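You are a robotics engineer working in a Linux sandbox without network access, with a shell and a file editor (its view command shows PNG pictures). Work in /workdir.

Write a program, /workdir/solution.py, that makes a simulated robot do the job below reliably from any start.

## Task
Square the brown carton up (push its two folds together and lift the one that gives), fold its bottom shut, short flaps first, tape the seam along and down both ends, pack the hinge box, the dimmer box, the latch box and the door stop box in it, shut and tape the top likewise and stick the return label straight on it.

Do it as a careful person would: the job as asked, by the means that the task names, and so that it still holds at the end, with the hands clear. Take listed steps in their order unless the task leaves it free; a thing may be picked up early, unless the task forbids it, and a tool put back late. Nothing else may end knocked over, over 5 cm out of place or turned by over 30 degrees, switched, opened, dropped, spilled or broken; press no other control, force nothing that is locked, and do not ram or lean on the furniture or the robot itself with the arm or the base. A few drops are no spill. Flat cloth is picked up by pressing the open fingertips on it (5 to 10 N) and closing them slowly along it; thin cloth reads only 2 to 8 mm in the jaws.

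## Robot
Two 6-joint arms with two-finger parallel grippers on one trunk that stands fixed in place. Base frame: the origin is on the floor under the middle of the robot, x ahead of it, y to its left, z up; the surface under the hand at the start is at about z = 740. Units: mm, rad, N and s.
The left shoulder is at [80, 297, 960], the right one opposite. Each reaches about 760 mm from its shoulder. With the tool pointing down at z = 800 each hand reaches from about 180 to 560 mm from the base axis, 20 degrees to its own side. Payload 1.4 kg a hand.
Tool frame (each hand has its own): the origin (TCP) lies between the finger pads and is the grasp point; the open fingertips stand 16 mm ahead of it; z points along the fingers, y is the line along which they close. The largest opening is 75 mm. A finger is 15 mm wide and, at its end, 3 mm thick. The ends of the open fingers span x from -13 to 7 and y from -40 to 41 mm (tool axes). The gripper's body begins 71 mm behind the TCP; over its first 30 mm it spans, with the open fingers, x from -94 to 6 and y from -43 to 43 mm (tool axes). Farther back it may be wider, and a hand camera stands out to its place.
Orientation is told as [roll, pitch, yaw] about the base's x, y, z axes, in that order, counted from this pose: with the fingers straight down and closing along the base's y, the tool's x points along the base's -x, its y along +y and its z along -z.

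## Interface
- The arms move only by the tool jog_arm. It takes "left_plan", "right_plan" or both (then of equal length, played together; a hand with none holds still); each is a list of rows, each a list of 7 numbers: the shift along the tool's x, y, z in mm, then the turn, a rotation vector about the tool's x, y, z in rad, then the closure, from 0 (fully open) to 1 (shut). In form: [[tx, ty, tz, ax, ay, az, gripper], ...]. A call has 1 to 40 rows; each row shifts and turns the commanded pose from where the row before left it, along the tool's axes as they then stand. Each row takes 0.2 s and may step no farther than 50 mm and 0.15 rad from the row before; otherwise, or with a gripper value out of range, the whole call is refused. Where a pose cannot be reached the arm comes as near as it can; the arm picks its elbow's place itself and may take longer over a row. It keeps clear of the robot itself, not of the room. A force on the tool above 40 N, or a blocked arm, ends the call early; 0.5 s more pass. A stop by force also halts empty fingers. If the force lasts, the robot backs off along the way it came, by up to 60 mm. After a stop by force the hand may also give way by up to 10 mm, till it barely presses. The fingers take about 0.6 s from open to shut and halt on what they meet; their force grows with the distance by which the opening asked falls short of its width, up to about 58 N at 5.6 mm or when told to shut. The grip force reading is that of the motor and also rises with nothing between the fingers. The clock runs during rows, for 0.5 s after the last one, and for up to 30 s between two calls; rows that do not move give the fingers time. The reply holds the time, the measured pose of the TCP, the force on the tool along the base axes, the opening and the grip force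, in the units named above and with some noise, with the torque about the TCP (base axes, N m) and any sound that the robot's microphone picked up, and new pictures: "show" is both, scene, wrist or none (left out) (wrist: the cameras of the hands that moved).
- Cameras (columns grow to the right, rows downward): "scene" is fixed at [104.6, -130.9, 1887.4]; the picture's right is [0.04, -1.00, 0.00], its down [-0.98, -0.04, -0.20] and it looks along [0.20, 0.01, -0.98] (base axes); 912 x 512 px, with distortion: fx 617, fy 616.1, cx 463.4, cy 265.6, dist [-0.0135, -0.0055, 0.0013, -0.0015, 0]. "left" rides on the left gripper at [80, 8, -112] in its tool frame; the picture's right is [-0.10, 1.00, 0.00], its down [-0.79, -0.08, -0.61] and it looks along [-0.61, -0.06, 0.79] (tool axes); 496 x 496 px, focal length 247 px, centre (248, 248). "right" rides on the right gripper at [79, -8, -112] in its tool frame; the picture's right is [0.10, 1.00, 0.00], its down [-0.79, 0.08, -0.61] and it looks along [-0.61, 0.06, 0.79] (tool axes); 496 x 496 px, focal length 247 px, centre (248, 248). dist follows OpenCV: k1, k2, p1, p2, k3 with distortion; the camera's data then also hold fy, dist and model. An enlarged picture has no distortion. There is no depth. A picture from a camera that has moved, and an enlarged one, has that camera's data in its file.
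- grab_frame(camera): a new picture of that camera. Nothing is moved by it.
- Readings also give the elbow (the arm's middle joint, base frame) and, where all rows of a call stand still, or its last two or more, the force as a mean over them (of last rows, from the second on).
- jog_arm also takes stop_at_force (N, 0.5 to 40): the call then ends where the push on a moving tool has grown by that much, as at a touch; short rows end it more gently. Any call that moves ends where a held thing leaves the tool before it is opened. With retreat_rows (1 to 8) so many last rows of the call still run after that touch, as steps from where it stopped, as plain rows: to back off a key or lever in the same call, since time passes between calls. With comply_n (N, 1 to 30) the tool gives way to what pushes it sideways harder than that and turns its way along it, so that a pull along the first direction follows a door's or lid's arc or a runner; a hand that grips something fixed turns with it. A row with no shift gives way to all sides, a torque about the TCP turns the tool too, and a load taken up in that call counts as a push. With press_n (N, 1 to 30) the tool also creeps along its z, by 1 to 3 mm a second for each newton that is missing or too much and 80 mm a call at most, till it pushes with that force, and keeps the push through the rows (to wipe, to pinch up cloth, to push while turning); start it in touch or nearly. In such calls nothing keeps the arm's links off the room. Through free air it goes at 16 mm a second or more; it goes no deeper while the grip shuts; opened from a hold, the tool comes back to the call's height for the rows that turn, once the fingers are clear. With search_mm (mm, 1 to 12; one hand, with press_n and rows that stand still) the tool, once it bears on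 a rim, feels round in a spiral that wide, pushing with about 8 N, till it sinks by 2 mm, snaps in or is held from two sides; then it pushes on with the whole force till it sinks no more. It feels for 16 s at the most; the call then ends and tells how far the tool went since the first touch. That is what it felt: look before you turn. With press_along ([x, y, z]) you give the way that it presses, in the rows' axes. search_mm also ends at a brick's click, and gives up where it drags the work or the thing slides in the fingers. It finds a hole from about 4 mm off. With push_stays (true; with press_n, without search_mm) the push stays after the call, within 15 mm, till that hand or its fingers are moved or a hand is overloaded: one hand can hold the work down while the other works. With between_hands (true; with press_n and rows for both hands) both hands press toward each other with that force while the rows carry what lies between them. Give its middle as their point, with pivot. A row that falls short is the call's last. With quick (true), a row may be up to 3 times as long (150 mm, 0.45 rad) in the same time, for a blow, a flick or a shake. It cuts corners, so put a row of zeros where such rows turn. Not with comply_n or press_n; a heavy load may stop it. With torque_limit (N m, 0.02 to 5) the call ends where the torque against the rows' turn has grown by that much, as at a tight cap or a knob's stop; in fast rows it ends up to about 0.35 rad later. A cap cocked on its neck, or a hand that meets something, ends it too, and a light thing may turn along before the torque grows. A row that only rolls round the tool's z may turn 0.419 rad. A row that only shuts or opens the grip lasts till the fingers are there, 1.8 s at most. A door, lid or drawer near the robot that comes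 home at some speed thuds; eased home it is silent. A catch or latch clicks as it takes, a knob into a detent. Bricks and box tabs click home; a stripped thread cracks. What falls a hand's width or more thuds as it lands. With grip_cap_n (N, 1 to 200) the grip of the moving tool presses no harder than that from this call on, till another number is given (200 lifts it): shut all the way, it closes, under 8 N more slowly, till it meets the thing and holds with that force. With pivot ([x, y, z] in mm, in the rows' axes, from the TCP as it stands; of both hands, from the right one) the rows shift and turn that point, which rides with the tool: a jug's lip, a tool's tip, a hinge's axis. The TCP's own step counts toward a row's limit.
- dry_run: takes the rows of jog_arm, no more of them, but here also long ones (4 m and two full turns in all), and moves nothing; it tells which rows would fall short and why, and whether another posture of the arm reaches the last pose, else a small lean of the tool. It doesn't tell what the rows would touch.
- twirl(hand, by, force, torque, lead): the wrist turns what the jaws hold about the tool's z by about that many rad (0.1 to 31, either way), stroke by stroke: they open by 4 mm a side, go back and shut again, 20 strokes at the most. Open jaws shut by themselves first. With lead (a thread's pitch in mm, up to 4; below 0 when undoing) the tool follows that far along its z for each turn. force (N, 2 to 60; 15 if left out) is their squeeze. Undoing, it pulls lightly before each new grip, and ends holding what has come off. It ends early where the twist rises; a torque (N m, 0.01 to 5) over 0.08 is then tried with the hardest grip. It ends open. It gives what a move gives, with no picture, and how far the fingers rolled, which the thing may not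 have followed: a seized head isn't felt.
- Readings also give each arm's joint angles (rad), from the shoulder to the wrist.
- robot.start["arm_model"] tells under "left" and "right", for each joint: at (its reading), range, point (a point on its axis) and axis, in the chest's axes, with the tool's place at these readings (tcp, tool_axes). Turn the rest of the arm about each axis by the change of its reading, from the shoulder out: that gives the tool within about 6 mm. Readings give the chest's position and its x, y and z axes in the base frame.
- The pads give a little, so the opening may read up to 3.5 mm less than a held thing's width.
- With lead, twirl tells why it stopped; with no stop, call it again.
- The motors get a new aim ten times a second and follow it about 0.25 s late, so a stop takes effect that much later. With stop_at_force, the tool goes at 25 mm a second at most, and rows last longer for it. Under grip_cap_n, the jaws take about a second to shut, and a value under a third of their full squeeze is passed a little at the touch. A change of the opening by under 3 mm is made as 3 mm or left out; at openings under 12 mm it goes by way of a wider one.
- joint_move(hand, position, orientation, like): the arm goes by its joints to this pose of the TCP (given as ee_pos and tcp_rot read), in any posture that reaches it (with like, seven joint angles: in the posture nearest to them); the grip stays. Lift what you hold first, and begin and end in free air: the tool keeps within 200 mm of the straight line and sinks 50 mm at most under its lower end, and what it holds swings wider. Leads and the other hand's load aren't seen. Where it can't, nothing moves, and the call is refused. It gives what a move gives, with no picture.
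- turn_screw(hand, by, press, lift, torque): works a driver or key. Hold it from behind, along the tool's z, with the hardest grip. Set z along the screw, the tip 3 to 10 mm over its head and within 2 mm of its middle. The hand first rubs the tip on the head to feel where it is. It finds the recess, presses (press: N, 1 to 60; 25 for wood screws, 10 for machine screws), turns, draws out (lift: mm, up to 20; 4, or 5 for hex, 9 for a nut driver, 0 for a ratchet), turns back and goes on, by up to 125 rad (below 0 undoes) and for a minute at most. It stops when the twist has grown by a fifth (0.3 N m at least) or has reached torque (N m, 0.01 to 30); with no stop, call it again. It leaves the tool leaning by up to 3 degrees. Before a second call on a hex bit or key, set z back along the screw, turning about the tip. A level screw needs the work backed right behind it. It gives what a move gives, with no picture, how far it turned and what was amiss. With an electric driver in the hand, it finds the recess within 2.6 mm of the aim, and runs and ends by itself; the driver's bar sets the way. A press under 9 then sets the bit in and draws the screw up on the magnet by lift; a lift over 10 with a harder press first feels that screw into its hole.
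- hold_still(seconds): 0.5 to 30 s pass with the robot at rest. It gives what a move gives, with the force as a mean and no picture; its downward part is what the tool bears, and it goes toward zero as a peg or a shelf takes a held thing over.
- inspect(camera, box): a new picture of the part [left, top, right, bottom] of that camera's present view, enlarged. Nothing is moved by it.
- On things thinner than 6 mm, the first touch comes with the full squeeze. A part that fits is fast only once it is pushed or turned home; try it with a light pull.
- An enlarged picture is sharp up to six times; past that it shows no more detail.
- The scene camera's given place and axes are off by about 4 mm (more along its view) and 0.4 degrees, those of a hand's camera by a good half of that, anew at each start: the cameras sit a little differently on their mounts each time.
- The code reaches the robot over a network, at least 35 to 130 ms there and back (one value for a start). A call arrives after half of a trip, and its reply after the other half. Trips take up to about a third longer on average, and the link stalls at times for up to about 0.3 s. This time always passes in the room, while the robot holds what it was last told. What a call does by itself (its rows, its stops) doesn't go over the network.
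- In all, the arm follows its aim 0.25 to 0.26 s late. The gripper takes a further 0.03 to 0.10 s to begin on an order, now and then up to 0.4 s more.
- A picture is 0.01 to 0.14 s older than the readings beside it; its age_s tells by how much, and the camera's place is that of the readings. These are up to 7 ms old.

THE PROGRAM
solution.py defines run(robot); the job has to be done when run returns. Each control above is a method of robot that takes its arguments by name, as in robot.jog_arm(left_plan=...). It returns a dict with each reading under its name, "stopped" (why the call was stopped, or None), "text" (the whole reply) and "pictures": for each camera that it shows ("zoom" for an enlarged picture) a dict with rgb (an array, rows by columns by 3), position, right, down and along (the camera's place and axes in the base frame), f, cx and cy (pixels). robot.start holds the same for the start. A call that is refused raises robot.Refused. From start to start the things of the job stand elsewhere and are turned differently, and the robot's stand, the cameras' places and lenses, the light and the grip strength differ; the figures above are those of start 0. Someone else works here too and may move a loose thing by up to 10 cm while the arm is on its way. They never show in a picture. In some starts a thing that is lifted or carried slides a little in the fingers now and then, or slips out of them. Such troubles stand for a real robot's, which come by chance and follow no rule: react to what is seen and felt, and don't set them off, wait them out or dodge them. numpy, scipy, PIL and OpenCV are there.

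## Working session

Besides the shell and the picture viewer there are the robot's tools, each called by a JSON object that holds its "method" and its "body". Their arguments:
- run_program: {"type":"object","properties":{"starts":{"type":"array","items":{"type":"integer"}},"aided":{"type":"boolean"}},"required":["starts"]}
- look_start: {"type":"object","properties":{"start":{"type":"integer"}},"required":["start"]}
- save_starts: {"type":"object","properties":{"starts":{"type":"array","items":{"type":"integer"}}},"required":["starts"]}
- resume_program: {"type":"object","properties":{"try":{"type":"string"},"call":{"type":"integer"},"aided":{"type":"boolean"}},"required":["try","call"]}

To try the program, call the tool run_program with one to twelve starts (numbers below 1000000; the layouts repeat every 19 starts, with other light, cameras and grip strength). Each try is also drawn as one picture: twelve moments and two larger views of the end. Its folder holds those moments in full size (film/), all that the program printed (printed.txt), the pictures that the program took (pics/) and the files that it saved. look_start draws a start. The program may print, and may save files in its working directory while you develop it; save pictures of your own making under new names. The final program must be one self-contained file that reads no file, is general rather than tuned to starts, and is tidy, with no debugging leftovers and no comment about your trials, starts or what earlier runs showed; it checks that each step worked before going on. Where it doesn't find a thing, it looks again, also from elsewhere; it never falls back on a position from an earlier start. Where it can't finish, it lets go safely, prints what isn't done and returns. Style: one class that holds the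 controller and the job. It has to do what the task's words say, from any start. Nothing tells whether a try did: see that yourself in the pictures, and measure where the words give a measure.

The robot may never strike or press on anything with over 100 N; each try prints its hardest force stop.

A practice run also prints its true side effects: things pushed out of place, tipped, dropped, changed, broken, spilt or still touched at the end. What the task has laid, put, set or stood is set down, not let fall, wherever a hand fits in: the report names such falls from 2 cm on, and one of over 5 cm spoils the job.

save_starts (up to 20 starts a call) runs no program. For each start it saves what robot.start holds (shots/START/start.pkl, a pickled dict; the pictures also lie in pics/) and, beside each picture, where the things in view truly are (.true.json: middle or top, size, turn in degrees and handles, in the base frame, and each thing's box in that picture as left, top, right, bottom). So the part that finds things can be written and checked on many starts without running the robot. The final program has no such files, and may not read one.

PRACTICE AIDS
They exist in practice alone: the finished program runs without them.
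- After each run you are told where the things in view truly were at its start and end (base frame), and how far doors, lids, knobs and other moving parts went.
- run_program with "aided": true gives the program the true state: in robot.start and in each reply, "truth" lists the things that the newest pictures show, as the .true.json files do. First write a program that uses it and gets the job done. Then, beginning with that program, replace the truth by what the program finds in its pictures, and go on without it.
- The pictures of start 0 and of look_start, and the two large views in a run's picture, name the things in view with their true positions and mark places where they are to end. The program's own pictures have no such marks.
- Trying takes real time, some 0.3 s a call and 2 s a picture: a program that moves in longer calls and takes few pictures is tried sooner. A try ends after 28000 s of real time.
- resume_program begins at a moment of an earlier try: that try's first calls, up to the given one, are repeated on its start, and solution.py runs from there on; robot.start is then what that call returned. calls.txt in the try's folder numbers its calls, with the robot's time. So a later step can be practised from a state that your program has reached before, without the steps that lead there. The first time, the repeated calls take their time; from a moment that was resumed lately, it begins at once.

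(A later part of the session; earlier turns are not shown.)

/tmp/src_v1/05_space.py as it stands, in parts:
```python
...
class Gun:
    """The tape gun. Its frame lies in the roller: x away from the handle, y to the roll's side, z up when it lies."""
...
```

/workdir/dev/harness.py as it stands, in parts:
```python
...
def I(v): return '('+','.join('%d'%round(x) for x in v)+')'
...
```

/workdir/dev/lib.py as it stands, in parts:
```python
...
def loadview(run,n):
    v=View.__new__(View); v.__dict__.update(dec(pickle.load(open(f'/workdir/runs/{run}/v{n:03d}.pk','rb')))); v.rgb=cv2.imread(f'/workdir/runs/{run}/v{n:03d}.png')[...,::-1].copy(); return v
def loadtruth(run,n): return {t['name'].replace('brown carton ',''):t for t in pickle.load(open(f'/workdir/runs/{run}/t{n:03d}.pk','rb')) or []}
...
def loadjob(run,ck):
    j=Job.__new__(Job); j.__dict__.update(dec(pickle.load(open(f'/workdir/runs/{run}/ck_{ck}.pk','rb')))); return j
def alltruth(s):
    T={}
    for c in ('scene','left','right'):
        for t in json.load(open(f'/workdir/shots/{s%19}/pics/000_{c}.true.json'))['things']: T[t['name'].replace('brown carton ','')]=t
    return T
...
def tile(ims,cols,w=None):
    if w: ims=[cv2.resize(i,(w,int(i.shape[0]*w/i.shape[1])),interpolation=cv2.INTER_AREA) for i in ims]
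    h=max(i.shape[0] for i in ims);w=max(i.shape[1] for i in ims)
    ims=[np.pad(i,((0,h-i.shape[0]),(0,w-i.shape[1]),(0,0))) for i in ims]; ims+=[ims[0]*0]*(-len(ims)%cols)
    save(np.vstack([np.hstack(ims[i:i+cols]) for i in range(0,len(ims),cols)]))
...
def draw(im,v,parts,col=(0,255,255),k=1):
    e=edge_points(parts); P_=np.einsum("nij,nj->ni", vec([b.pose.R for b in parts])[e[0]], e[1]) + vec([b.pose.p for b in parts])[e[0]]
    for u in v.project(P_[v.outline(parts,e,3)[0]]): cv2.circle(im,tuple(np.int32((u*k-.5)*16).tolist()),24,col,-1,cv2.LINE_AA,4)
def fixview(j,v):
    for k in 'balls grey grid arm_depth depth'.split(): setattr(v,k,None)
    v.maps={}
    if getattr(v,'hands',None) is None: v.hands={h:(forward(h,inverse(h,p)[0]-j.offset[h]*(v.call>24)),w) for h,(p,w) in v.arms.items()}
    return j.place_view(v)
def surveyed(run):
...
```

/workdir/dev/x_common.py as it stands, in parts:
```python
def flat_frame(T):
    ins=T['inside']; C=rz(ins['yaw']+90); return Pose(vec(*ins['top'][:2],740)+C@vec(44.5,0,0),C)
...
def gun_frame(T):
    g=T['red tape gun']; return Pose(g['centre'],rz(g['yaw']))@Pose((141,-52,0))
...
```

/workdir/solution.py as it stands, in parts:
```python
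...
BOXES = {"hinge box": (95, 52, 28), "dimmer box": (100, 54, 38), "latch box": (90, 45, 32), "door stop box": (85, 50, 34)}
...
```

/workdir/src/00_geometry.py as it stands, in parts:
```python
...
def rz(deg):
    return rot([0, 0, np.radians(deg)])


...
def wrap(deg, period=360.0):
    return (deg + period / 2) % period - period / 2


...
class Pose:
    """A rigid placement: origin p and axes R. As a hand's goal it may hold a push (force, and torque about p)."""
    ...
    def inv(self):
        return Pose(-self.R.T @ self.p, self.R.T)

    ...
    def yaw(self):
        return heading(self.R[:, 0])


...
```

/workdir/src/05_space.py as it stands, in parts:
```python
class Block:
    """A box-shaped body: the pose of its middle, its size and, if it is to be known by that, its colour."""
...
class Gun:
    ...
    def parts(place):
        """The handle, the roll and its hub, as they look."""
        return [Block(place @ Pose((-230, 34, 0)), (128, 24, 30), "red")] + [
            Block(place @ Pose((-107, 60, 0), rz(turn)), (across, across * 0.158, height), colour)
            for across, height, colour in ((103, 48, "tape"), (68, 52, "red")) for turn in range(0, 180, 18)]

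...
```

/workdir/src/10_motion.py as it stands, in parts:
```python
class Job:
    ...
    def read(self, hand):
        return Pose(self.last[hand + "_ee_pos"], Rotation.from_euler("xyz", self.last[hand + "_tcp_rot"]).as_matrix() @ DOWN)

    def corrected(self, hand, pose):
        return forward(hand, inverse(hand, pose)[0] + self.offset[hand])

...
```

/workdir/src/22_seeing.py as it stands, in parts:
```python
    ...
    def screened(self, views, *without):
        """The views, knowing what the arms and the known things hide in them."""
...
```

```bash
cd /workdir && cat dev/f.sh dev/b.py dev/harness.py dev/x_aided.py dev/x_common.py dev/x_flow.py dev/lib.py dev/mock.py dev/notes.sh; ls runs | tail -20
```

```text
#!/bin/bash
# f.sh run from to [verbose steps] [-n]
echo "def run(robot): flow(robot,'$2','$3','${4:-all}')" > /tmp/flow.py
python3 /workdir/dev/b.py /tmp/flow.py /workdir/runs/$1*/ck_$2.pk $5 | grep -v '^# '
#!/usr/bin/env python3
"""b.py exp.py [checkpoint.pk]  -> /workdir/solution.py (dev build)"""
import sys,glob,base64,zlib,ast,pickle
src=''.join(open(f).read() for f in sorted(glob.glob('/workdir/src/[0-8]*.py')))
st=base64.b64encode(zlib.compress(open(sys.argv[2],'rb').read())).decode() if len(sys.argv)>2 else ''
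out=src+open('/workdir/dev/harness.py').read()+open('/workdir/dev/x_common.py').read()+open('/workdir/dev/x_aided.py').read()+open('/workdir/dev/x_flow.py').read()+'STATE=%r\n'%st+open(sys.argv[1]).read()
ast.parse(out); open('/workdir/solution.py','w').write(out)
if st: print('resume at call',pickle.load(open(sys.argv[2],'rb'))['ncall'])
if st and '-n' not in sys.argv:
    import subprocess; sys.stdout.flush(); subprocess.run(['python3','/workdir/dev/mock.py']+sys.argv[2:])

import contextlib,json,pickle,base64,zlib,time,traceback
from PIL import Image
np.set_printoptions(precision=1,suppress=True,linewidth=200)
MOCK=False
class Counter:
    def __init__(s,robot,n): s.__dict__.update(r=robot,n=n,start=robot.start,Refused=robot.Refused,truth=robot.start.get('truth'),log=open('log.txt','w'))
    def __getattr__(s,k):
        f=getattr(s.r,k)
        def g(**kw):
            r=f(**kw); s.n+=1
            if r.get('truth'): s.truth=r['truth']
            s.log.write('#%d %s %s | %s\n'%(s.n,k,{a:(len(b) if a.endswith('plan') else b) for a,b in kw.items()},r['text'].replace('\n',' ')[:1500])); s.log.flush()
            if r.get('stopped'): print('  [%d] STOP'%s.n,r['stopped'][:90])
            if 'out of reach' in r['text']: print('  [%d] SHORT'%s.n,r['text'].split('out of reach')[1][:140])
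            return r
        return g
def P(*a): print(*[np.round(v,1) if isinstance(v,(float,np.floating)) else v for v in a])
def I(v): return '('+','.join('%d'%round(x) for x in v)+')'
class Dev(Job):
    def __init__(s,robot):
        s.views=0
        if STATE:
            d=pickle.loads(zlib.decompress(base64.b64decode(STATE)))
            s.__dict__.update(dec(d)); s.robot=Counter(robot,s.ncall); s.last=dict(s.last,**{k:v for k,v in robot.start.items() if k.startswith(('left_','right_','time'))})
            if 'goal' not in s.__dict__: s.goal={h:s.corrected(h,s.sent[h]) for h in HANDS}; s.load={h:None for h in HANDS}
            if 'things' not in s.__dict__: s.things={}; s.carton=None; s.held={h:None for h in HANDS}
            if 'scene' not in s.__dict__: s.scene=s.scene0; s.lens={h:View(h,dict(rgb=np.zeros((496,496,3)),right=(1,0,0),down=(0,1,0),along=(0,0,1),position=(0,0,0),f=247,cx=248,cy=248)) for h in HANDS}
            if 'extra' not in s.__dict__: s.extra={h:np.zeros(3) for h in HANDS}; s.point={h:vec(0,0,16) for h in HANDS}
        else: Job.__init__(s,Counter(robot,0))
    def check(s,name):
        s.ncall=s.robot.n; d={k:v for k,v in s.__dict__.items() if k not in('robot',)}
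        d['last']={k:v for k,v in s.last.items() if k not in('pictures','truth')}
        pickle.dump(enc(d),open('ck_%s.pk'%name,'wb')); print('CK',name,'call',s.robot.n,'t=%.0f'%s.last['time'])
    def look(s,camera,box=None):
        v=Job.look(s,camera,box); v.call=s.robot.n; v.arms={h:(s.at(h),s.width(h)) for h in HANDS}
        pickle.dump(enc({k:x for k,x in v.__dict__.items() if k!='rgb'}),open('v%03d.pk'%s.robot.n,'wb')); cv2.imwrite('v%03d.png'%s.robot.n,v.rgb[...,::-1])
        pickle.dump(s.robot.truth,open('t%03d.pk'%s.robot.n,'wb')); v.truth=s.robot.truth
        return v
    def snap(s,name,cam='scene',at=None,r=260):
        box=None
        if at is not None:
            v=s.scene if cam=='scene' else s.look(cam); u=v.project(vec(at)); k=r*v.f[0]/norm(vec(at)-v.pose.p); h=vec(k*v.size[0]/v.size[1],k); h=h/max(1,(2*h/v.size).max())
            u=np.clip(u,h,v.size-h); box=[*(u-h),*(u+h)]
        v=s.look(cam,box); Image.fromarray(v.rgb).save(name+'.png'); return v
    def note(s,*a):
        with open('notes.txt','a') as f, contextlib.redirect_stdout(f):
            s.rep('#%d '%s.robot.n+' '.join(str(np.round(v,1) if not isinstance(v,str) else v) for v in a),end='')
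            if getattr(s,'verbose',0): s.snap('n%03d'%s.robot.n,at=s.carton.pose.p); s.ang()
            else: print()
    def choose(s,hand,make,options,blocks,*a,**k):
        t=time.time(); options=list(options); least=k.pop('least',0); o=Job.choose(s,hand,make,options,blocks,*a,least=-999,**k); kk={x:y for x,y in k.items() if x!='what'}; r=s.rate(hand,make(*o),blocks,*a,**kk)
        if r<k.get('enough',15)-3 or MOCK: print('#' if r>=least else '!!',hand,k.get('what'),[round(float(v)) if np.isscalar(v) and not isinstance(v,str) else '.' for v in o],'%.0f (%.1fs)'%(r,time.time()-t))
        if r<least and not MOCK: raise Failed('no room for %s'%k.get('what'))
        return o
    def need(s,*a):
        if not MOCK: Job.need(*a)
    def T(s): return {t['name'].replace('brown carton ',''):t for t in s.robot.truth or []}
    def ang(s,tag=''):
        T=s.T(); c=T.get('brown carton',{})
        print('  ',tag,' '.join('%s=%d'%(''.join(w[0] for w in k.replace('back','B').split()),t['now']) for k,t in sorted(T.items()) if 'now' in t and abs(t['now'])>2 and k not in('back wall',) and not(k=='right wall' and 'left wall' in T)),I(c.get('centre',[])),c.get('yaw'))
    def rep(s,tag='',hs=HANDS,end='\n'):
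        o='%s'%tag
        for h in hs:
            a,c=s.at(h),s.aim(h); o+=' |%s e%s P%s w%.0f'%(h[0],I(a(s.point[h])-c(s.point[h])),I(c.push[:3]),s.width(h))
        print(o,end=end)
    def play(s,plans,**o):
        for h,pl in plans.items():
            m=min(s.room(h,p) for p,g in pl)
            if m<0: print('  !! room',h,round(m,1),'call',s.robot.n+1)
            if m<-8 and not MOCK: raise Failed('out of reach')
        r=Job.play(s,plans,**o)
        with open('k.txt','a') as f:
            for h in plans: f.write(json.dumps([s.robot.n,h,list(inverse(h,s.sent[h])[0]),list(inverse(h,s.read(h))[0]),s.last[h+'_force'],s.last[h+'_ft_torque']])+'\n')
        return r
def enc(o):
    if isinstance(o,Pose): return ('POSE',o.p,o.R,o.push)
    if isinstance(o,(Block,Carton)): return ('OBJ',type(o).__name__,enc(o.__dict__))
    if isinstance(o,View): return ('VIEW',enc({k:v for k,v in o.__dict__.items() if k!='rgb'}))
    if isinstance(o,dict): return {k:enc(v) for k,v in o.items()}
    if isinstance(o,(list,tuple)): return type(o)(enc(v) for v in o)
    return o
def dec(o):
    if isinstance(o,tuple) and o and isinstance(o[0],str) and o[0]=='OBJ':
        v=object.__new__(globals()[o[1]]); v.__dict__.update(dec(o[2])); return v
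    if isinstance(o,tuple) and o and isinstance(o[0],str) and o[0]=='POSE': return Pose(*o[1:])
    if isinstance(o,tuple) and o and isinstance(o[0],str) and o[0]=='VIEW':
        v=View.__new__(View); v.__dict__.update(dec(o[1])); return v
    if isinstance(o,dict): return {k:dec(v) for k,v in o.items()}
    if isinstance(o,(list,tuple)): return type(o)(dec(v) for v in o)
    return o
class Aided(Dev):
    flipped=False
    def sense(s,point,r,cams=('scene','left','right')):
        T={}
        for v in s.views_of(vec(point),r,cams): T.update({t['name'].replace('brown carton ',''):t for t in v.truth or []})
        return T
    def true_carton(s,T):
        c=s.carton; K={'left':0,'right':1,'back':3 if s.flipped else 2,'front':2 if s.flipped else 3}; T=dict(T); up,lo=c.upper.copy(),c.lower.copy(); sq=c.square
        if 'brown carton' in T: T['front wall']=T['brown carton']
        for n,t in T.items():
            w=n.split()
            if n in('left wall','right wall','back wall'): sq=t['now'] if (w[0]!='back')!=s.flipped else 180-t['now']
            if w[-1]=='flap': (up if (w[1]=='bottom')!=s.flipped else lo)[K[w[0]]]=t['now']
        def res(x):
            m=Carton(spot_at(*x),c.height,sq,up,lo); r=[(x[2]-c.spot.yaw())*.01]
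            for n,t in T.items():
                w=n.split()
                if w[-1]=='wall': r+=list(m.wall(K[w[0]])[0].p-t['centre'])
                if w[-1]=='flap': r+=list(m.flap(K[w[0]],1 if (w[1]=='bottom')!=s.flipped else -1)(0,0,42.5)-t['centre'])
            return r
        o=least_squares(res,[*c.spot.p[:2],c.spot.yaw()]); return Carton(spot_at(*o.x),c.height,sq,up,lo),np.abs(o.fun).max()
    def find_carton(s,*a):
        T=s.sense(s.carton.pose.p,260)
        if MOCK: return 0
        c,bad=s.true_carton(T); d=s.carton.spot.inv()@c.spot; s.carton=c
        P(' carton',I([*c.spot.p[:2],c.spot.yaw()]),'d',I([*d.p[:2],d.yaw()]),'sq%d'%c.square,I(c.upper),I(c.lower),'bad%d'%bad,'#%d'%s.robot.n); s.need(bad<12,'carton lies otherwise')
        return norm(d.p)
    def find_gun(s):
        T=s.sense(s.gun(-120,40,0),220)
        if MOCK or 'red tape gun' not in T: return 0
        g=gun_frame(T); d=norm(g.p-s.gun.p); s.gun=g; s.things['gun']=Gun.blocks(g); P(' gun moved',d); return d
    def find_box(s,n):
        b=s.things[n][0]; T=s.sense(b.pose.p,150,('scene','left'))
        if MOCK or n not in T: return 0
        t=T[n]; p=Pose(t['centre'],rz(b.pose.yaw()+wrap(t['yaw']-b.pose.yaw(),180))); d=norm(p.p-b.pose.p); b.pose=p; P(' box moved',d,t['tilt']); return d
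    def find_held_gun(s):
        s.find_carton(); s.sense((s.at('right')@s.hold.inv())(-90,40,0),160)
        s.hold=s.hold@Pose(R=ry(-4.3))
    def find_all(s,views=None):
        T={}
        for v in views or [s.look(c) for c in ('left','right','scene')]: T.update({t['name'].replace('brown carton ',''):t for t in v.truth or []})
        for n in BOXES: s.things[n]=[Block(Pose(T[n]['centre'],rz(T[n]['yaw'])),*BOXES[n])]
        s.gun=s.gun_home=gun_frame(T); s.things['gun']=Gun.blocks(s.gun)
        t=T['return label']; s.label=Pose(t['centre'],rz(t['yaw']+90)); s.things['feeder']=[Block(s.label@Pose((26,0,-37.5)),(118,120,75)),Block(s.label,(114,76,2))]
        t=T.get('leaflet',dict(centre=(708,42),yaw=-89)); L=spot_at(*t['centre'][:2],t['yaw']+90)@Pose((-96,0,0),ry(26.8)); s.things['leaflet']=[Block(L@Pose((20,0,148)),(40,420,297))]
        s.carton=Carton(flat_frame(T),None,2)
        pts=np.vstack([b.corners() for b in s.blocks('table','trunk')]+[(300,560,0),(600,560,0)])[:,:2]; s.table=cv2.convexHull(pts.astype(np.float32))
def flat_frame(T):
    ins=T['inside']; C=rz(ins['yaw']+90); return Pose(vec(*ins['top'][:2],740)+C@vec(44.5,0,0),C)
def tip(P,R): return Pose(P,R).ahead(-16)
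def front_frame(T):
    c=T['brown carton']; return Pose(vec(*c['centre'][:2],740),rz(c['yaw']+90))
def gun_frame(T):
    g=T['red tape gun']; return Pose(g['centre'],rz(g['yaw']))@Pose((141,-52,0))
def lookat(s,h,cam,at,up=(0,0,1)):
    z=unit(vec(at)-vec(cam)); R=axes(z,y=-vec(up)); return Pose(cam,R)@s.mount[h].inv()
def gunR(psi,phi):
    d=vec(cos(psi),sin(psi),0); z=vec(0,0,1)
    u=-z*cos(phi)-d*sin(phi); v=-d*cos(phi)+z*sin(phi)
    return np.column_stack([u,v,np.cross(u,v)])
def clamp(h,K,pitch,gap=0,f=0,t=30):
    s=SIDE[h]; e=vec(cos(pitch),0,-sin(pitch)); n=vec(0,-s,0)
    R=axes(n*cos(t)+e*sin(t),x=n); c=-n*(123.4+gap)
    return (K@Pose(c-R@vec(7,0,16),R)).pushing(K.R@n*f,K(c))
def true_things(s):
    T=s.T()
    for n,t in T.items():
        if n.endswith('box') or n in('red tape gun',): s.things[n]=[Block(Pose(t['centre'],rz(t['yaw'])),t['size'])]
    if 'return label' in T:
        t=T['return label']; s.things['feeder']=[Block(Pose(t['centre'],rz(t['yaw']+90))@Pose((15,0,-37)),(145,120,76))]
    s.things['card']=[Block(Pose((675,42,873),ry(25)),(10,420,300))]
def true_carton(T):
    g=lambda n:vec(T[n]['centre'])
    return Carton(front_frame(T)@Pose((0,-87*cos(T['left wall']['now']),1.75+87*sin(T['left wall']['now'])),ry(-90)),T['left wall']['now'])
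import itertools
def standing(s):
    T={}
    for cam in ('scene','left','right'):
        s.look(cam); T.update(s.T())
        if all(k in T for k in ('left wall','right wall','brown carton','back wall')): break
    g=lambda n:vec(T[n]['centre'])
    if 'left wall' in T and 'right wall' in T: y=g('left wall')-g('right wall'); c=(g('left wall')+g('right wall'))/2; yaw=wrap(heading(y)-90,180)
    else: c=(g('brown carton')+g('back wall'))/2; yaw=wrap(T['brown carton']['yaw']+90,180)
    sq=T['left wall']['now'] if 'left wall' in T else 180-T['back wall']['now']
    s.carton.pose=Pose(c,rz(yaw)); s.carton.square=sq; return s.carton
def tool(h,yaw,pitch,lean,spin):
    k=SIDE[h]; return rz(-k*yaw)@ry(-pitch)@rx(-k*lean)@DOWN@rz(k*spin)
def true_gun(s):
    for cam in ('scene','right','left'):
        s.look(cam)
        if 'red tape gun' in s.T() and not MOCK: s.gun=gun_frame(s.T()); P('gun',s.gun.p,s.gun.yaw()); break
    s.things.pop('red tape gun',None); s.things['gun']=Gun.blocks(s.gun)
def watch(s,h,at,cams,avoid=None):
    def mk(c,a):
        z=unit(vec(at)-vec(c)); return [Pose(c,axes(z,x=(0,0,1))@rz(a))@s.mount[h].inv()]
    o=s.choose(h,mk,product(cams,range(0,360,20)),s.blocks(),75,avoid,enough=10,what='watch'); s.travel(h,mk(*o)[0],75)
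def look(s):
    for h in HANDS: s.watch(h,s.carton.pose.p)
    s.find_carton()
def gun(s,g):
    for i in range(3):
        try: return s.take_gun(g)
        except Failed as e:
            P('FAILED',e); s.load['right']=s.held['right']=None; s.jaws('right',75); s.find_gun()
def pack(s):
    for across,first in ((1,1),(-1,1),(1,0),(-1,0)):
        for i in range(4):
            out=[n for n in BOXES if np.abs(s.carton.pose.inv()(s.things[n][0].pose.p)/Carton.HALF).max()>1]
            if i==0: n=min(out,key=lambda n:norm(s.things[n][0].pose.p-(60,300,760)))
            if n not in out: break
            s.pack(n,across,first); s.find_box(n)
def init(s): s.find_all(); s.plan_spots(); P(*[I([*p.p[:2],p.yaw()]) for p in (s.fold_spot,s.tape_spot,s.pack_spot)])
def turn(s): s.rest=s.gun_rest(); gun(s,Gun.FOREHAND); s.lay_gun(s.rest)
def top(s): s.topple(s.pack_spot@Pose((35,0,0))); s.flipped=True; look(s)
def shut(s): s.fold_in(); s.press_shut(); gun(s,Gun.BACKHAND)
def tape(s): s.tape(); s.lay_gun(s.rest); look(s)
STEPS=dict(cal=None,sq=lambda s:(init(s),s.square_up(),look(s),turn(s)),stand=lambda s:(s.stand_up(Pose(s.fold_spot.p,s.carton.spot.R),Carton.ON_FLAPS),look(s)),shut0=shut,taped0=tape,lying=top,
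   up=lambda s:(s.stand_up(s.pack_spot,Carton.ON_BOTTOM),look(s)),packed=lambda s:(pack(s),look(s)),shut1=shut,taped1=tape,home=lambda s:(gun(s,Gun.FOREHAND),s.lay_gun(s.gun_home)),label=lambda s:(s.stick_label(),look(s)))
def flow(robot,a,b,verbose='all'):
    s=Aided(robot); K=list(STEPS)
    for k in K[K.index(a)+1:K.index(b)+1]:
        s.verbose=verbose=='all' or k in verbose.split(); STEPS[k](s); s.check(k)
    return s
import glob,sys,json
exec(''.join(open(f).read() for f in sorted(glob.glob('/workdir/src/[0-8]*.py')))+open('/workdir/dev/harness.py').read())
def loadview(run,n):
    v=View.__new__(View); v.__dict__.update(dec(pickle.load(open(f'/workdir/runs/{run}/v{n:03d}.pk','rb')))); v.rgb=cv2.imread(f'/workdir/runs/{run}/v{n:03d}.png')[...,::-1].copy(); return v
def loadtruth(run,n): return {t['name'].replace('brown carton ',''):t for t in pickle.load(open(f'/workdir/runs/{run}/t{n:03d}.pk','rb')) or []}
def viewlist(run): return sorted(int(f.split('/v')[-1][:-3]) for f in glob.glob(f'/workdir/runs/{run}/v[0-9]*.pk'))
def loadjob(run,ck):
    j=Job.__new__(Job); j.__dict__.update(dec(pickle.load(open(f'/workdir/runs/{run}/ck_{ck}.pk','rb')))); return j
def alltruth(s):
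    T={}
    for c in ('scene','left','right'):
        for t in json.load(open(f'/workdir/shots/{s%19}/pics/000_{c}.true.json'))['things']: T[t['name'].replace('brown carton ','')]=t
    return T
def poly(im,v,Pts,col=(0,255,255),closed=True,k=1):
    Pts=vec(Pts)
    if closed: Pts=np.vstack([Pts,Pts[:1]])
    for a,b in zip(Pts[:-1],Pts[1:]):
        Q=a+(b-a)*np.linspace(0,1,12)[:,None]; Q=Q[(Q-v.pose.p)@v.pose.R[:,2]>10]
        if len(Q)>1: cv2.polylines(im,[np.round((v.project(Q)*k-.5)*16).astype(np.int32)],False,col,1,cv2.LINE_AA,4)
def rect(v,o,ex,ey,xr,yr,sc,grid=None):
    X,Y=np.meshgrid(np.arange(xr[0],xr[1],1/sc),np.arange(yr[1],yr[0],-1/sc))
    im=v.sample(v.project(vec(o)+X[...,None]*vec(ex)+Y[...,None]*vec(ey)),v.rgb)
    if grid:
        g=im.copy()
        for x in range(int(np.ceil(xr[0]/grid)*grid),int(xr[1]),grid):
            u=int((x-xr[0])*sc); cv2.line(g,(u,0),(u,g.shape[0]),(0,255,255),1); cv2.putText(im,str(x),(u+2,12),0,.35,(255,255,0),1)
        for y in range(int(np.ceil(yr[0]/grid)*grid),int(yr[1]),grid):
            w=int((yr[1]-y)*sc); cv2.line(g,(0,w),(g.shape[1],w),(0,255,255),1); cv2.putText(im,str(y),(2,w-2),0,.35,(255,255,0),1)
        im=cv2.addWeighted(im,.75,g,.25,0)
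    return im
def save(im,f='/tmp/m.png'): Image.fromarray(im).save(f)
def tile(ims,cols,w=None):
    if w: ims=[cv2.resize(i,(w,int(i.shape[0]*w/i.shape[1])),interpolation=cv2.INTER_AREA) for i in ims]
    h=max(i.shape[0] for i in ims);w=max(i.shape[1] for i in ims)
    ims=[np.pad(i,((0,h-i.shape[0]),(0,w-i.shape[1]),(0,0))) for i in ims]; ims+=[ims[0]*0]*(-len(ims)%cols)
    save(np.vstack([np.hstack(ims[i:i+cols]) for i in range(0,len(ims),cols)]))
exec(open('/workdir/dev/x_common.py').read())
def draw(im,v,parts,col=(0,255,255),k=1):
    e=edge_points(parts); P_=np.einsum("nij,nj->ni", vec([b.pose.R for b in parts])[e[0]], e[1]) + vec([b.pose.p for b in parts])[e[0]]
    for u in v.project(P_[v.outline(parts,e,3)[0]]): cv2.circle(im,tuple(np.int32((u*k-.5)*16).tolist()),24,col,-1,cv2.LINE_AA,4)
def fixview(j,v):
    for k in 'balls grey grid arm_depth depth'.split(): setattr(v,k,None)
    v.maps={}
    if getattr(v,'hands',None) is None: v.hands={h:(forward(h,inverse(h,p)[0]-j.offset[h]*(v.call>24)),w) for h,(p,w) in v.arms.items()}
    return j.place_view(v)
def surveyed(run):
    j=loadjob(run,'cal'); j.things={}; j.carton=None; j.grey={}; j.held={h:None for h in HANDS}
    V=[loadview(run,n) for n in viewlist(run) if n<=j.ncall]
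    for v in V:
        if not hasattr(v,'arms'):
            L=[l for l in open(f'/workdir/runs/{run}/log.txt') if 'left_ee_pos' in l and int(l.split()[0][1:])<=v.call]
            if L:
                g=lambda k:json.loads(re.search(k+r': (\[[^]]*\])',L[-1])[1]); v.arms={h:(Pose(g(h+'_ee_pos'),Rotation.from_euler('xyz',g(h+'_tcp_rot')).as_matrix()@DOWN),0) for h in HANDS}
    V=[fixview(j,v) for v in V if hasattr(v,'arms')]; j.learn_grey(V); return j,V
"""kinematic dry run of solution.py: mock.py checkpoint"""
import sys,os,glob,pickle,io,contextlib,traceback
ck=os.path.abspath(sys.argv[1]); os.makedirs('/tmp/mock',exist_ok=True); os.chdir('/tmp/mock')
exec(open('/workdir/solution.py').read())
d=dec(pickle.load(open(ck,'rb'))); truth={}
for f in sorted(glob.glob(os.path.dirname(ck)+'/t[0-9]*.pk')):
    if int(f.split('/t')[-1][:-3])<=d['ncall']: truth.update({t['name']:t for t in pickle.load(open(f,'rb')) or []})
st=pickle.load(open('/workdir/shots/%d/start.pkl'%(int(os.path.dirname(ck).split('start')[-1])%19),'rb'))
class Mock:
    Refused=ValueError
    def __init__(s): s.pose=dict(d['sent']); s.state=dict(d['last'],truth=list(truth.values()),stopped=None,text=''); s.start=dict(s.state)
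    def jog_arm(s,**k):
        for h in HANDS:
            for r in k.get(h+'_plan',[]): s.pose[h]=s.pose[h]@Pose(r[:3],rot(r[3:6])); s.state[h+'_grip_width']=max(3,75*(1-r[6]))
            s.state[h+'_ee_pos']=list(s.pose[h].p); s.state[h+'_tcp_rot']=list(Rotation.from_matrix(s.pose[h].R@DOWN).as_euler('xyz'))
        s.state['time']+=.5+.2*max(len(k.get(h+'_plan',[])) for h in HANDS); return dict(s.state)
    def hold_still(s,**k): return dict(s.state)
    def grab_frame(s,camera): return dict(text='',pictures={camera:st['pictures'][camera]})
    def inspect(s,camera,box): return dict(text='',pictures={'zoom':st['pictures'][camera]})
o=io.StringIO(); m=Mock(); MOCK=True
try:
    with contextlib.redirect_stdout(o): run(m)
except Exception: print(''.join(traceback.format_exc().splitlines(True)[-12:]))
print(''.join(l for l in o.getvalue().splitlines(True) if '!!' in l or l.startswith('#') or '-v' in sys.argv),end='')
print('mock: %.0f s'%(m.state['time']-m.start['time']))
#!/bin/bash
# notes.sh run from to
awk -v a=$2 -v b=$3 '{n=substr($1,2)+0; if(n>=a&&n<=b) print}' /workdir/runs/$1*/notes.txt | sed -E 's/  +/ /g; s/ P\(0,0,0\)//g'
042_start8
043_start8
044_start8
045_start8
046_start8
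047_start8
048_start8
049_start8
050_start8
051_start8
052_start8
053_start8
054_start8
055_start8
056_start8
057_start8
058_start8
059_start8
060_start8
061_start8
```

```bash
cd /workdir && sed -i 's/Pose((141,-52,0))/Pose((141,-44,0))/' dev/x_common.py && python3 - <<'E'
import re
p='/workdir/src/05_space.py'; s=open(p).read()
s=s.replace('''        return [Block(place @ Pose((-230, 34, 0)), (128, 24, 30), "red")] + [
            Block(place @ Pose((-107, 60, 0), rz(turn)), (across, across * 0.158, height), colour)
            for across, height, colour in ((103, 48, "tape"), (68, 52, "red")) for turn in range(0, 180, 18)]''','''        return [Block(place @ Pose((-229, 34, 0)), (128, 24, 30), "red")] + [
            Block(place @ Pose((-105, 60, 0), rz(turn)), (across, across * 0.158, height), colour)
            for across, height, colour in ((106, 48, "tape"), (71, 49, "red")) for turn in range(0, 180, 18)]''')
open(p,'w').write(s)
E
ls runs | head -20; ls runs/061_start8 | head -50; cat runs/061_start8/printed.txt | head -60
```

```text
002_start6
003_start6
004_start6
005_start6
005_start8
006_start18
006_start2
006_start8
007_start8
008_start8
009_start8
010_start8
011_start8
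012_start8
013_start8
014_start8
015_start8
016_start8
017_start8
018_start8
calls.txt
ck_shut0.pk
ck_sq.pk
ck_stand.pk
ck_taped0.pk
film
film.png
k.txt
log.txt
n088.png
n103.png
n105.png
n107.png
n109.png
n111.png
n113.png
n115.png
n117.png
n119.png
n121.png
n123.png
n125.png
n127.png
n135.png
n137.png
n139.png
n141.png
n143.png
n145.png
n147.png
n149.png
n151.png
n153.png
n155.png
n157.png
n159.png
n166.png
n172.png
n174.png
n176.png
n178.png
n180.png
n182.png
n184.png
n186.png
n188.png
n190.png
n193.png
n195.png
n197.png
(425,5,22) (455,-20,57) (405,85,12)
 carton (353,122,1) d (0,2,0) sq2 (0,0,0,0) (0,0,0,0) bad4 #32
 carton (350,51,1) d (-5,11,0) sq79 (0,0,0,0) (0,0,0,0) bad0 #66
 gun moved 0.0
CK sq call 84 t=98
 carton (478,22,0) d (53,17,-1) sq66 (0,0,-5,0) (0,0,0,0) bad1 #97
CK stand call 97 t=123
 gun moved 7.2
CK shut0 call 223 t=257
 carton (454,-28,56) d (-7,-4,-1) sq87 (90,90,90,90) (0,0,0,0) bad1 #226
 carton (639,-209,131) d (-49,-254,75) sq89 (88,90,53,53) (0,0,0,0) bad1 #340
CK taped0 call 340 t=366
!! left the carton's ends [42, -10] -260 (0.0s)
Traceback (most recent call last):
  File "solution.py", line 1656, in run
    def run(robot): flow(robot,'cal','up','stand shut0 taped0 lying up')
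                    ~~~~^^^^^^^^^^^^^^^^^^^^^^^^^^^^^^^^^^^^^^^^^^^^^^^^
  File "solution.py", line 1653, in flow
    s.verbose=verbose=='all' or k in verbose.split(); STEPS[k](s); s.check(k)
                                                      ~~~~~~~~^^^
  File "solution.py", line 1645, in top
    def top(s): s.topple(s.pack_spot@Pose((35,0,0))); s.flipped=True; look(s)
                ~~~~~~~~^^^^^^^^^^^^^^^^^^^^^^^^^^^^
  File "solution.py", line 993, in topple
    styles = {h: (style(h, (25, 10, 40, -10, 55, 70), (first + 45 * UP, 15), (first,), (high,)),
                  ~~~~~^^^^^^^^^^^^^^^^^^^^^^^^^^^^^^^^^^^^^^^^^^^^^^^^^^^^^^^^^^^^^^^^^^^^^^^^
  File "solution.py", line 990, in style
    return vec(self.choose(hand, lambda *o: [goal(hand, *o, *place) for place in places], product((42, 52), leans),
               ~~~~~~~~~~~^^^^^^^^^^^^^^^^^^^^^^^^^^^^^^^^^^^^^^^^^^^^^^^^^^^^^^^^^^^^^^^^^^^^^^^^^^^^^^^^^^^^^^^^^
  File "solution.py", line 1494, in choose
    if r<least and not MOCK: raise Failed('no room for %s'%k.get('what'))
                             ^^^^^^^^^^^^^^^^^^^^^^^^^^^^^^^^^^^^^^^^^^^^
<run_path>.Failed: no room for the carton's ends
```

```bash
cd /workdir && cat > /tmp/t1.py <<'E'
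exec(open('/workdir/dev/lib.py').read())
j0,V=surveyed('006_start8')
run='061_start8'; j=loadjob(run,'shut0'); j.grey=j0.grey
ims=[]
Vs=[fixview(j,loadview(run,n)) for n in range(224,230)]
j.screened(Vs)
for v in Vs:
    print(v.call,v.name,v.size,v.f)
    tool=j.corrected('right',v.hands['right'][0]); g=tool@j.hold.inv()
    im=v.rgb.copy(); draw(im,v,Gun.parts(g)); ims.append(im)
    T=loadtruth(run,v.call)
    if 'red tape gun' in T: print(T['red tape gun'])
tile([cv2.resize(i,(int(i.shape[1]*496/i.shape[0]),496)) for i in ims],3)
E
python3 /tmp/t1.py
```

```text
Traceback (most recent call last):
  File "/tmp/t1.py", line 5, in <module>
    Vs=[fixview(j,loadview(run,n)) for n in range(224,230)]
                  ~~~~~~~~^^^^^^^
  File "<string>", line 4, in loadview
FileNotFoundError: [Errno 2] No such file or directory: '/workdir/runs/061_start8/v224.pk'
```

View /tmp/m.png

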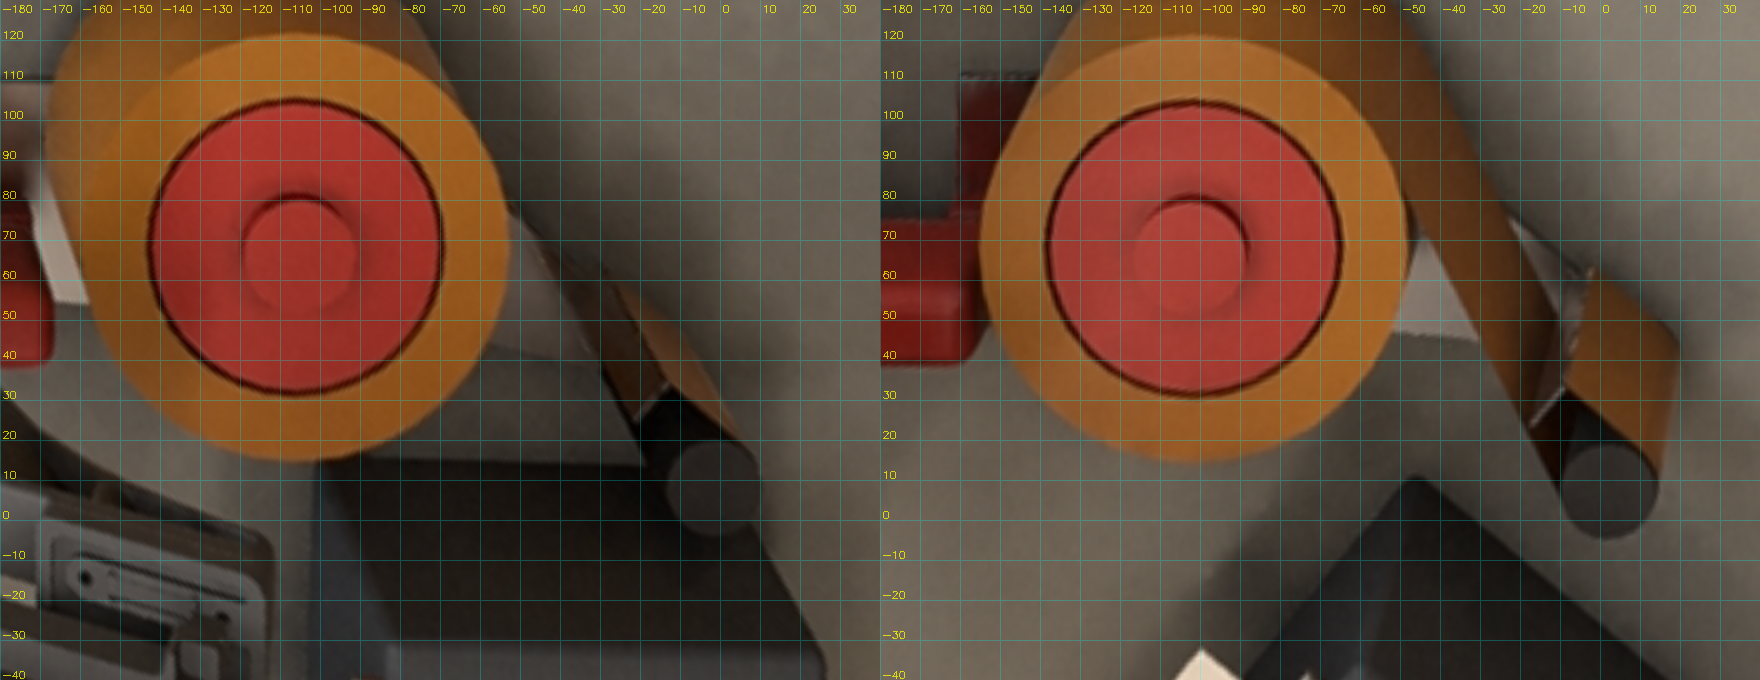

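```bash
cd /workdir && sed -i 's/for n in range(224,230)\]/for n in viewlist(run) if 223<n<231]/' /tmp/t1.py && python3 /tmp/t1.py
```

```text
225 scene [912. 514.] [1023.8 1023.8]
{'name': 'red tape gun', 'centre': [610.0, -126.0, 1035.0], 'size': [307.0, 125.0, 58.0], 'yaw': -45.0, 'tilt': 89, 'foot_top_z': [878.0, 1191.0], 'handles': [[592.0, -113.0, 1127.0]]}
226 left [496. 496.] [246.8 246.8]
{'name': 'red tape gun', 'centre': [610.0, -126.0, 1035.0], 'size': [307.0, 125.0, 58.0], 'yaw': -45.0, 'tilt': 89, 'foot_top_z': [878.0, 1191.0], 'handles': [[592.0, -113.0, 1127.0]]}
227 scene [912. 514.] [2211.4 2211.4]
{'name': 'red tape gun', 'centre': [610.0, -126.0, 1035.0], 'size': [307.0, 125.0, 58.0], 'yaw': -45.0, 'tilt': 89, 'foot_top_z': [878.0, 1191.0], 'handles': [[592.0, -113.0, 1127.0]]}
228 left [496. 496.] [637.5 637.5]
{'name': 'red tape gun', 'centre': [610.0, -126.0, 1035.0], 'size': [307.0, 125.0, 58.0], 'yaw': -45.0, 'tilt': 89, 'foot_top_z': [878.0, 1191.0], 'handles': [[592.0, -113.0, 1127.0]]}
229 right [496. 496.] [246.8 246.8]
{'name': 'red tape gun', 'centre': [610.0, -126.0, 1035.0], 'size': [307.0, 125.0, 58.0], 'yaw': -45.0, 'tilt': 89, 'foot_top_z': [878.0, 1191.0], 'handles': [[592.0, -113.0, 1127.0]]}
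```

View /tmp/m.png

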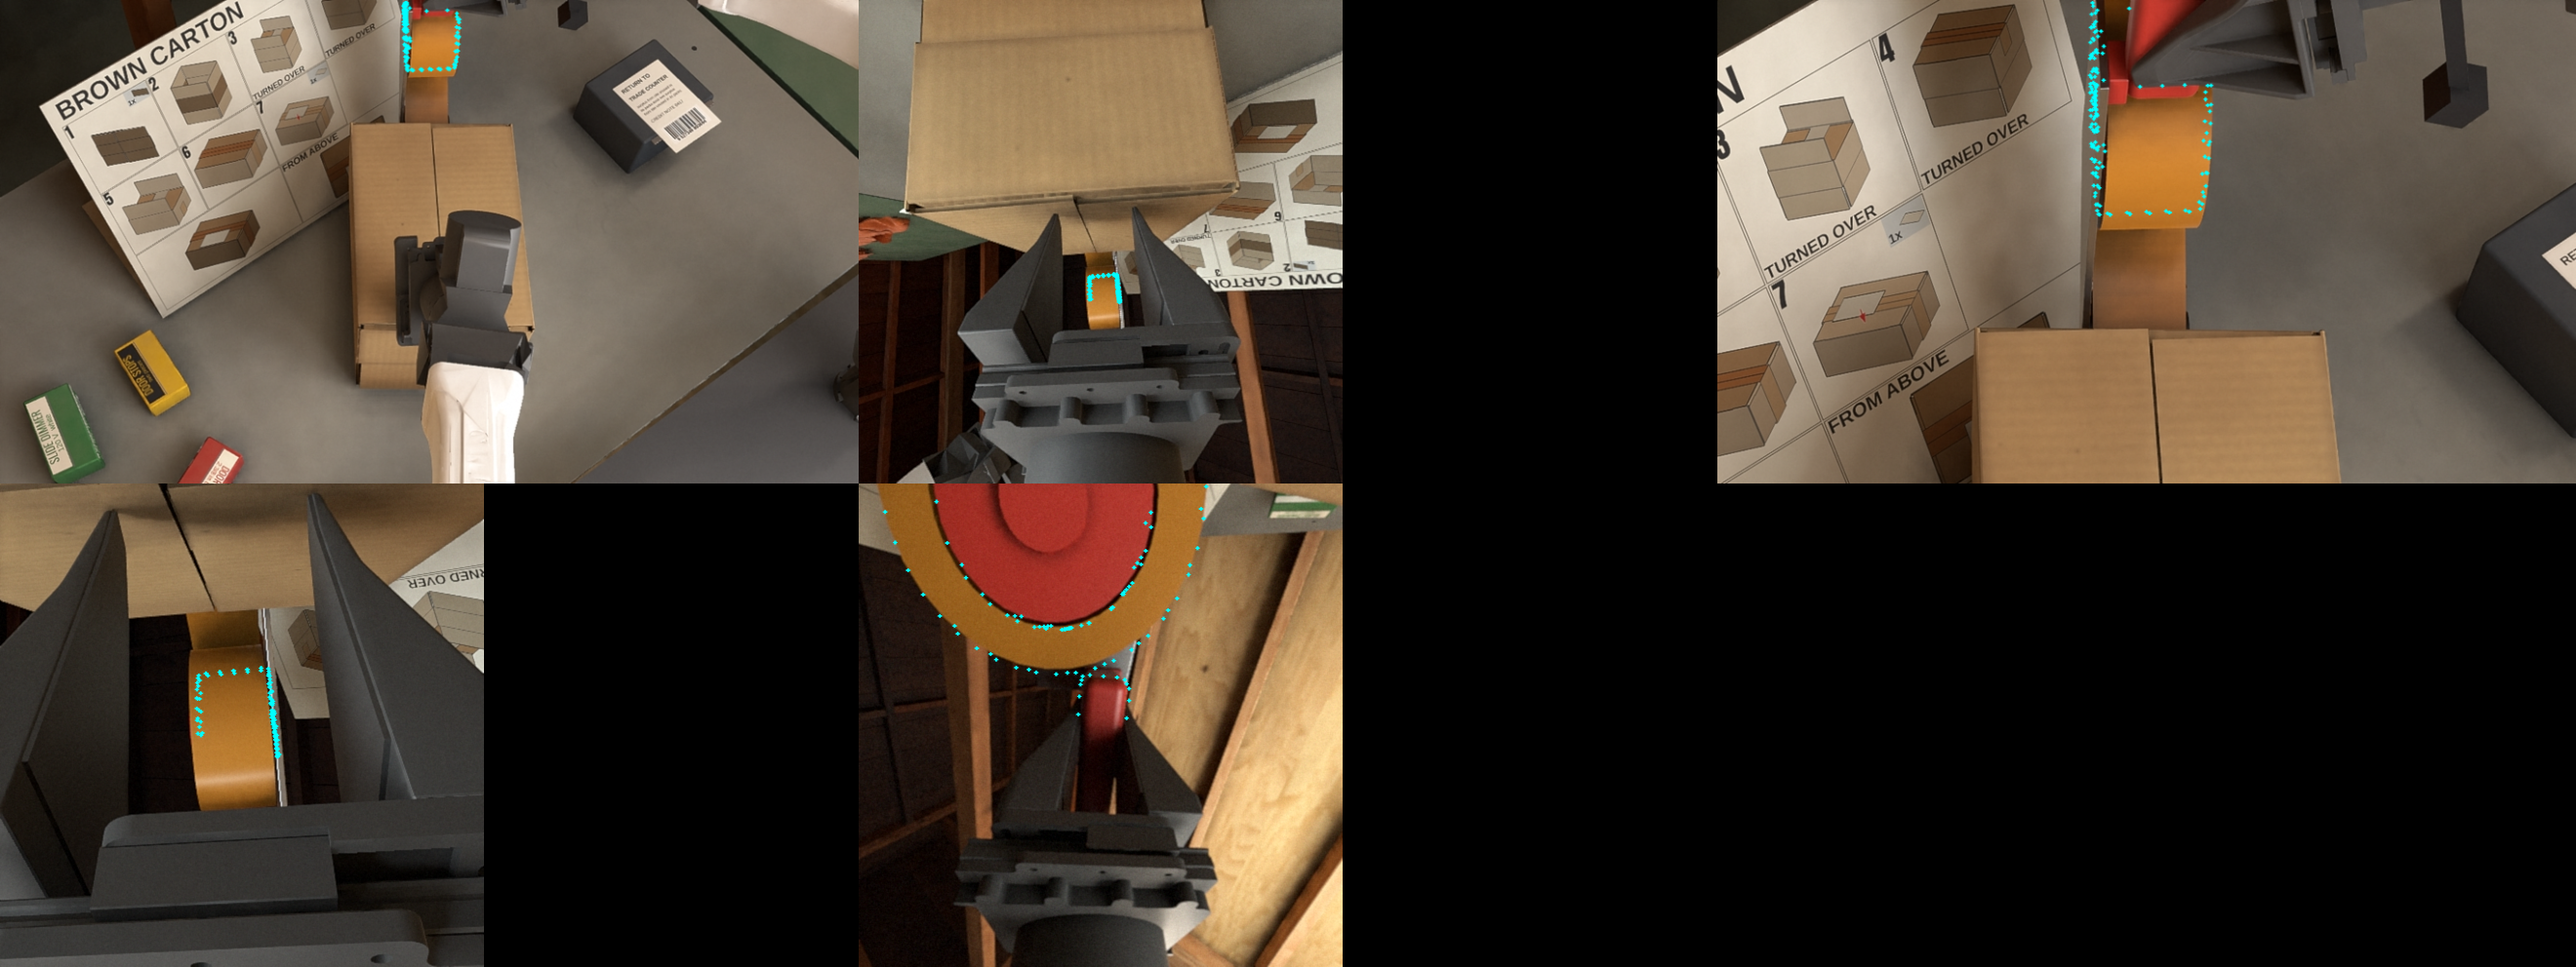

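```bash
cd /workdir && cat > /tmp/t1.py <<'E'
exec(open('/workdir/dev/lib.py').read())
from collections import Counter as C
c=C()
for s in range(19):
    T=alltruth(s); c.update(T.keys())
    g=gun_frame(T) if 'red tape gun' in T else Pose(); l=T.get('return label'); f=T.get('leaflet'); k=flat_frame(T)
    st=pickle.load(open(f'shots/{s}/start.pkl','rb'))
    print(s,'gun',I([*g(-105,60,0)[:2],g.yaw()]),'label',l and I([*l['centre'],l['yaw']+90]),'leaf',f and I([*f['centre'][:2],wrap(f['yaw']+90)]),'flat',I([*k.p[:2],k.yaw()]),'cam',I(st['pictures']['scene']['position']),*[I([*T[n]['centre'][:2],wrap(T[n]['yaw'],180)]) for n in BOXES if n in T])
print(c)
tile([cv2.imread(f'shots/{s}/pics/000_scene.png')[...,::-1] for s in range(19)],4,500)
E
python3 /tmp/t1.py
```

```text
0 gun (415,-341,3) label (315,-545,815,23) leaf None flat (248,116,6) cam (105,-131,1887) (212,306,33) (343,360,-47) (533,53,-61) (477,191,30)
1 gun (539,-212,4) label (436,-440,815,12) leaf None flat (363,109,17) cam (30,139,2186) (378,297,5) (314,411,-42) (612,282,-78) (457,453,-34)
2 gun (553,-125,7) label (524,-342,815,13) leaf None flat (523,267,-3) cam (172,-603,1580) (350,395,-86) (431,543,0) (686,470,36) (557,471,-9)
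3 gun (503,-280,1) label (547,-432,815,-1) leaf None flat (454,94,-1) cam (-1,492,1704) (422,362,-18) (612,295,-5) (541,393,-88) (653,150,-8)
4 gun (-105,60,0) label (631,-307,815,5) leaf None flat (481,206,5) cam (185,-464,1642) (323,444,-68) (431,485,75) (632,495,-89) (661,351,8)
5 gun (549,-176,-2) label (531,-358,815,-11) leaf None flat (474,213,-11) cam (285,266,1857) (397,406,-34) (590,495,-67) (759,445,-12) (674,348,-50)
6 gun (497,-203,-7) label (459,-424,815,20) leaf None flat (405,155,-3) cam (95,-140,1818) (349,374,-88) (531,391,-60) (664,255,84) (622,99,-71)
7 gun (-105,60,0) label (494,-426,815,-6) leaf None flat (448,107,-6) cam (-630,-802,2077) (356,306,56) (448,328,82) (352,422,41) (656,370,70)
8 gun (414,-253,3) label (464,-403,815,1) leaf None flat (352,120,1) cam (122,335,1808) (352,436,77) (543,418,-9) (405,316,-65) (550,297,-1)
9 gun (-105,60,0) label (523,-398,815,17) leaf None flat (421,145,17) cam (347,-815,1484) (354,449,26) (634,457,-34) (480,370,-67) (673,332,-54)
10 gun (550,-213,5) label (558,-428,815,-11) leaf None flat (394,79,-7) cam (244,-511,1740) (274,328,-75) (655,389,29) (368,403,-4) (484,336,-56)
11 gun (486,-238,9) label (434,-428,815,-20) leaf None flat (355,154,8) cam (202,329,1890) (268,425,-90) (368,435,-88) (503,336,32) (623,446,55)
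12 gun (-105,60,0) label (547,-427,815,10) leaf None flat (404,134,-4) cam (-741,-1042,1732) (249,319,88) (339,334,74) (455,304,9) (622,338,82)
13 gun (-105,60,0) label (563,-457,815,4) leaf None flat (424,59,4) cam (240,-774,1572) (300,309,86) (612,132,-50) (483,252,34) (603,367,-72)
14 gun (-105,60,0) label (380,-447,815,19) leaf None flat (443,130,8) cam (134,-816,1467) (277,312,65) (263,446,-4) (388,373,89) (538,406,36)
15 gun (558,-229,2) label (604,-381,815,0) leaf None flat (506,145,0) cam (78,603,1653) (397,365,89) (484,365,88) (571,364,-88) (715,397,-87)
16 gun (443,-270,-11) label (325,-447,815,-25) leaf None flat (418,139,6) cam (269,-710,1577) (262,372,-76) (367,340,-88) (456,361,76) (537,331,77)
17 gun (467,-272,4) label (535,-480,815,0) leaf None flat (451,71,8) cam (95,-715,1571) (363,297,87) (371,443,-83) (559,368,10) (737,332,-80)
18 gun (-105,60,0) label (-12,-621,815,-43) leaf (475,-476,-43) flat (276,-170,-43) cam (206,436,1708) (347,65,46) (461,-278,34) (417,6,79) (578,-145,43)
Counter({'hinge box': 19, 'inside': 19, 'dimmer box': 19, 'latch box': 19, 'door stop box': 19, 'return label': 19, 'back wall': 18, 'back bottom flap': 18, 'left wall': 18, 'front bottom flap': 18, 'left bottom flap': 18, 'left top flap': 16, 'back top flap': 15, 'brown carton': 14, 'front top flap': 13, 'red tape gun': 12, 'right bottom flap': 10, 'right wall': 10, 'right top flap': 5, 'label feeder': 2, 'leaflet': 1})
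```

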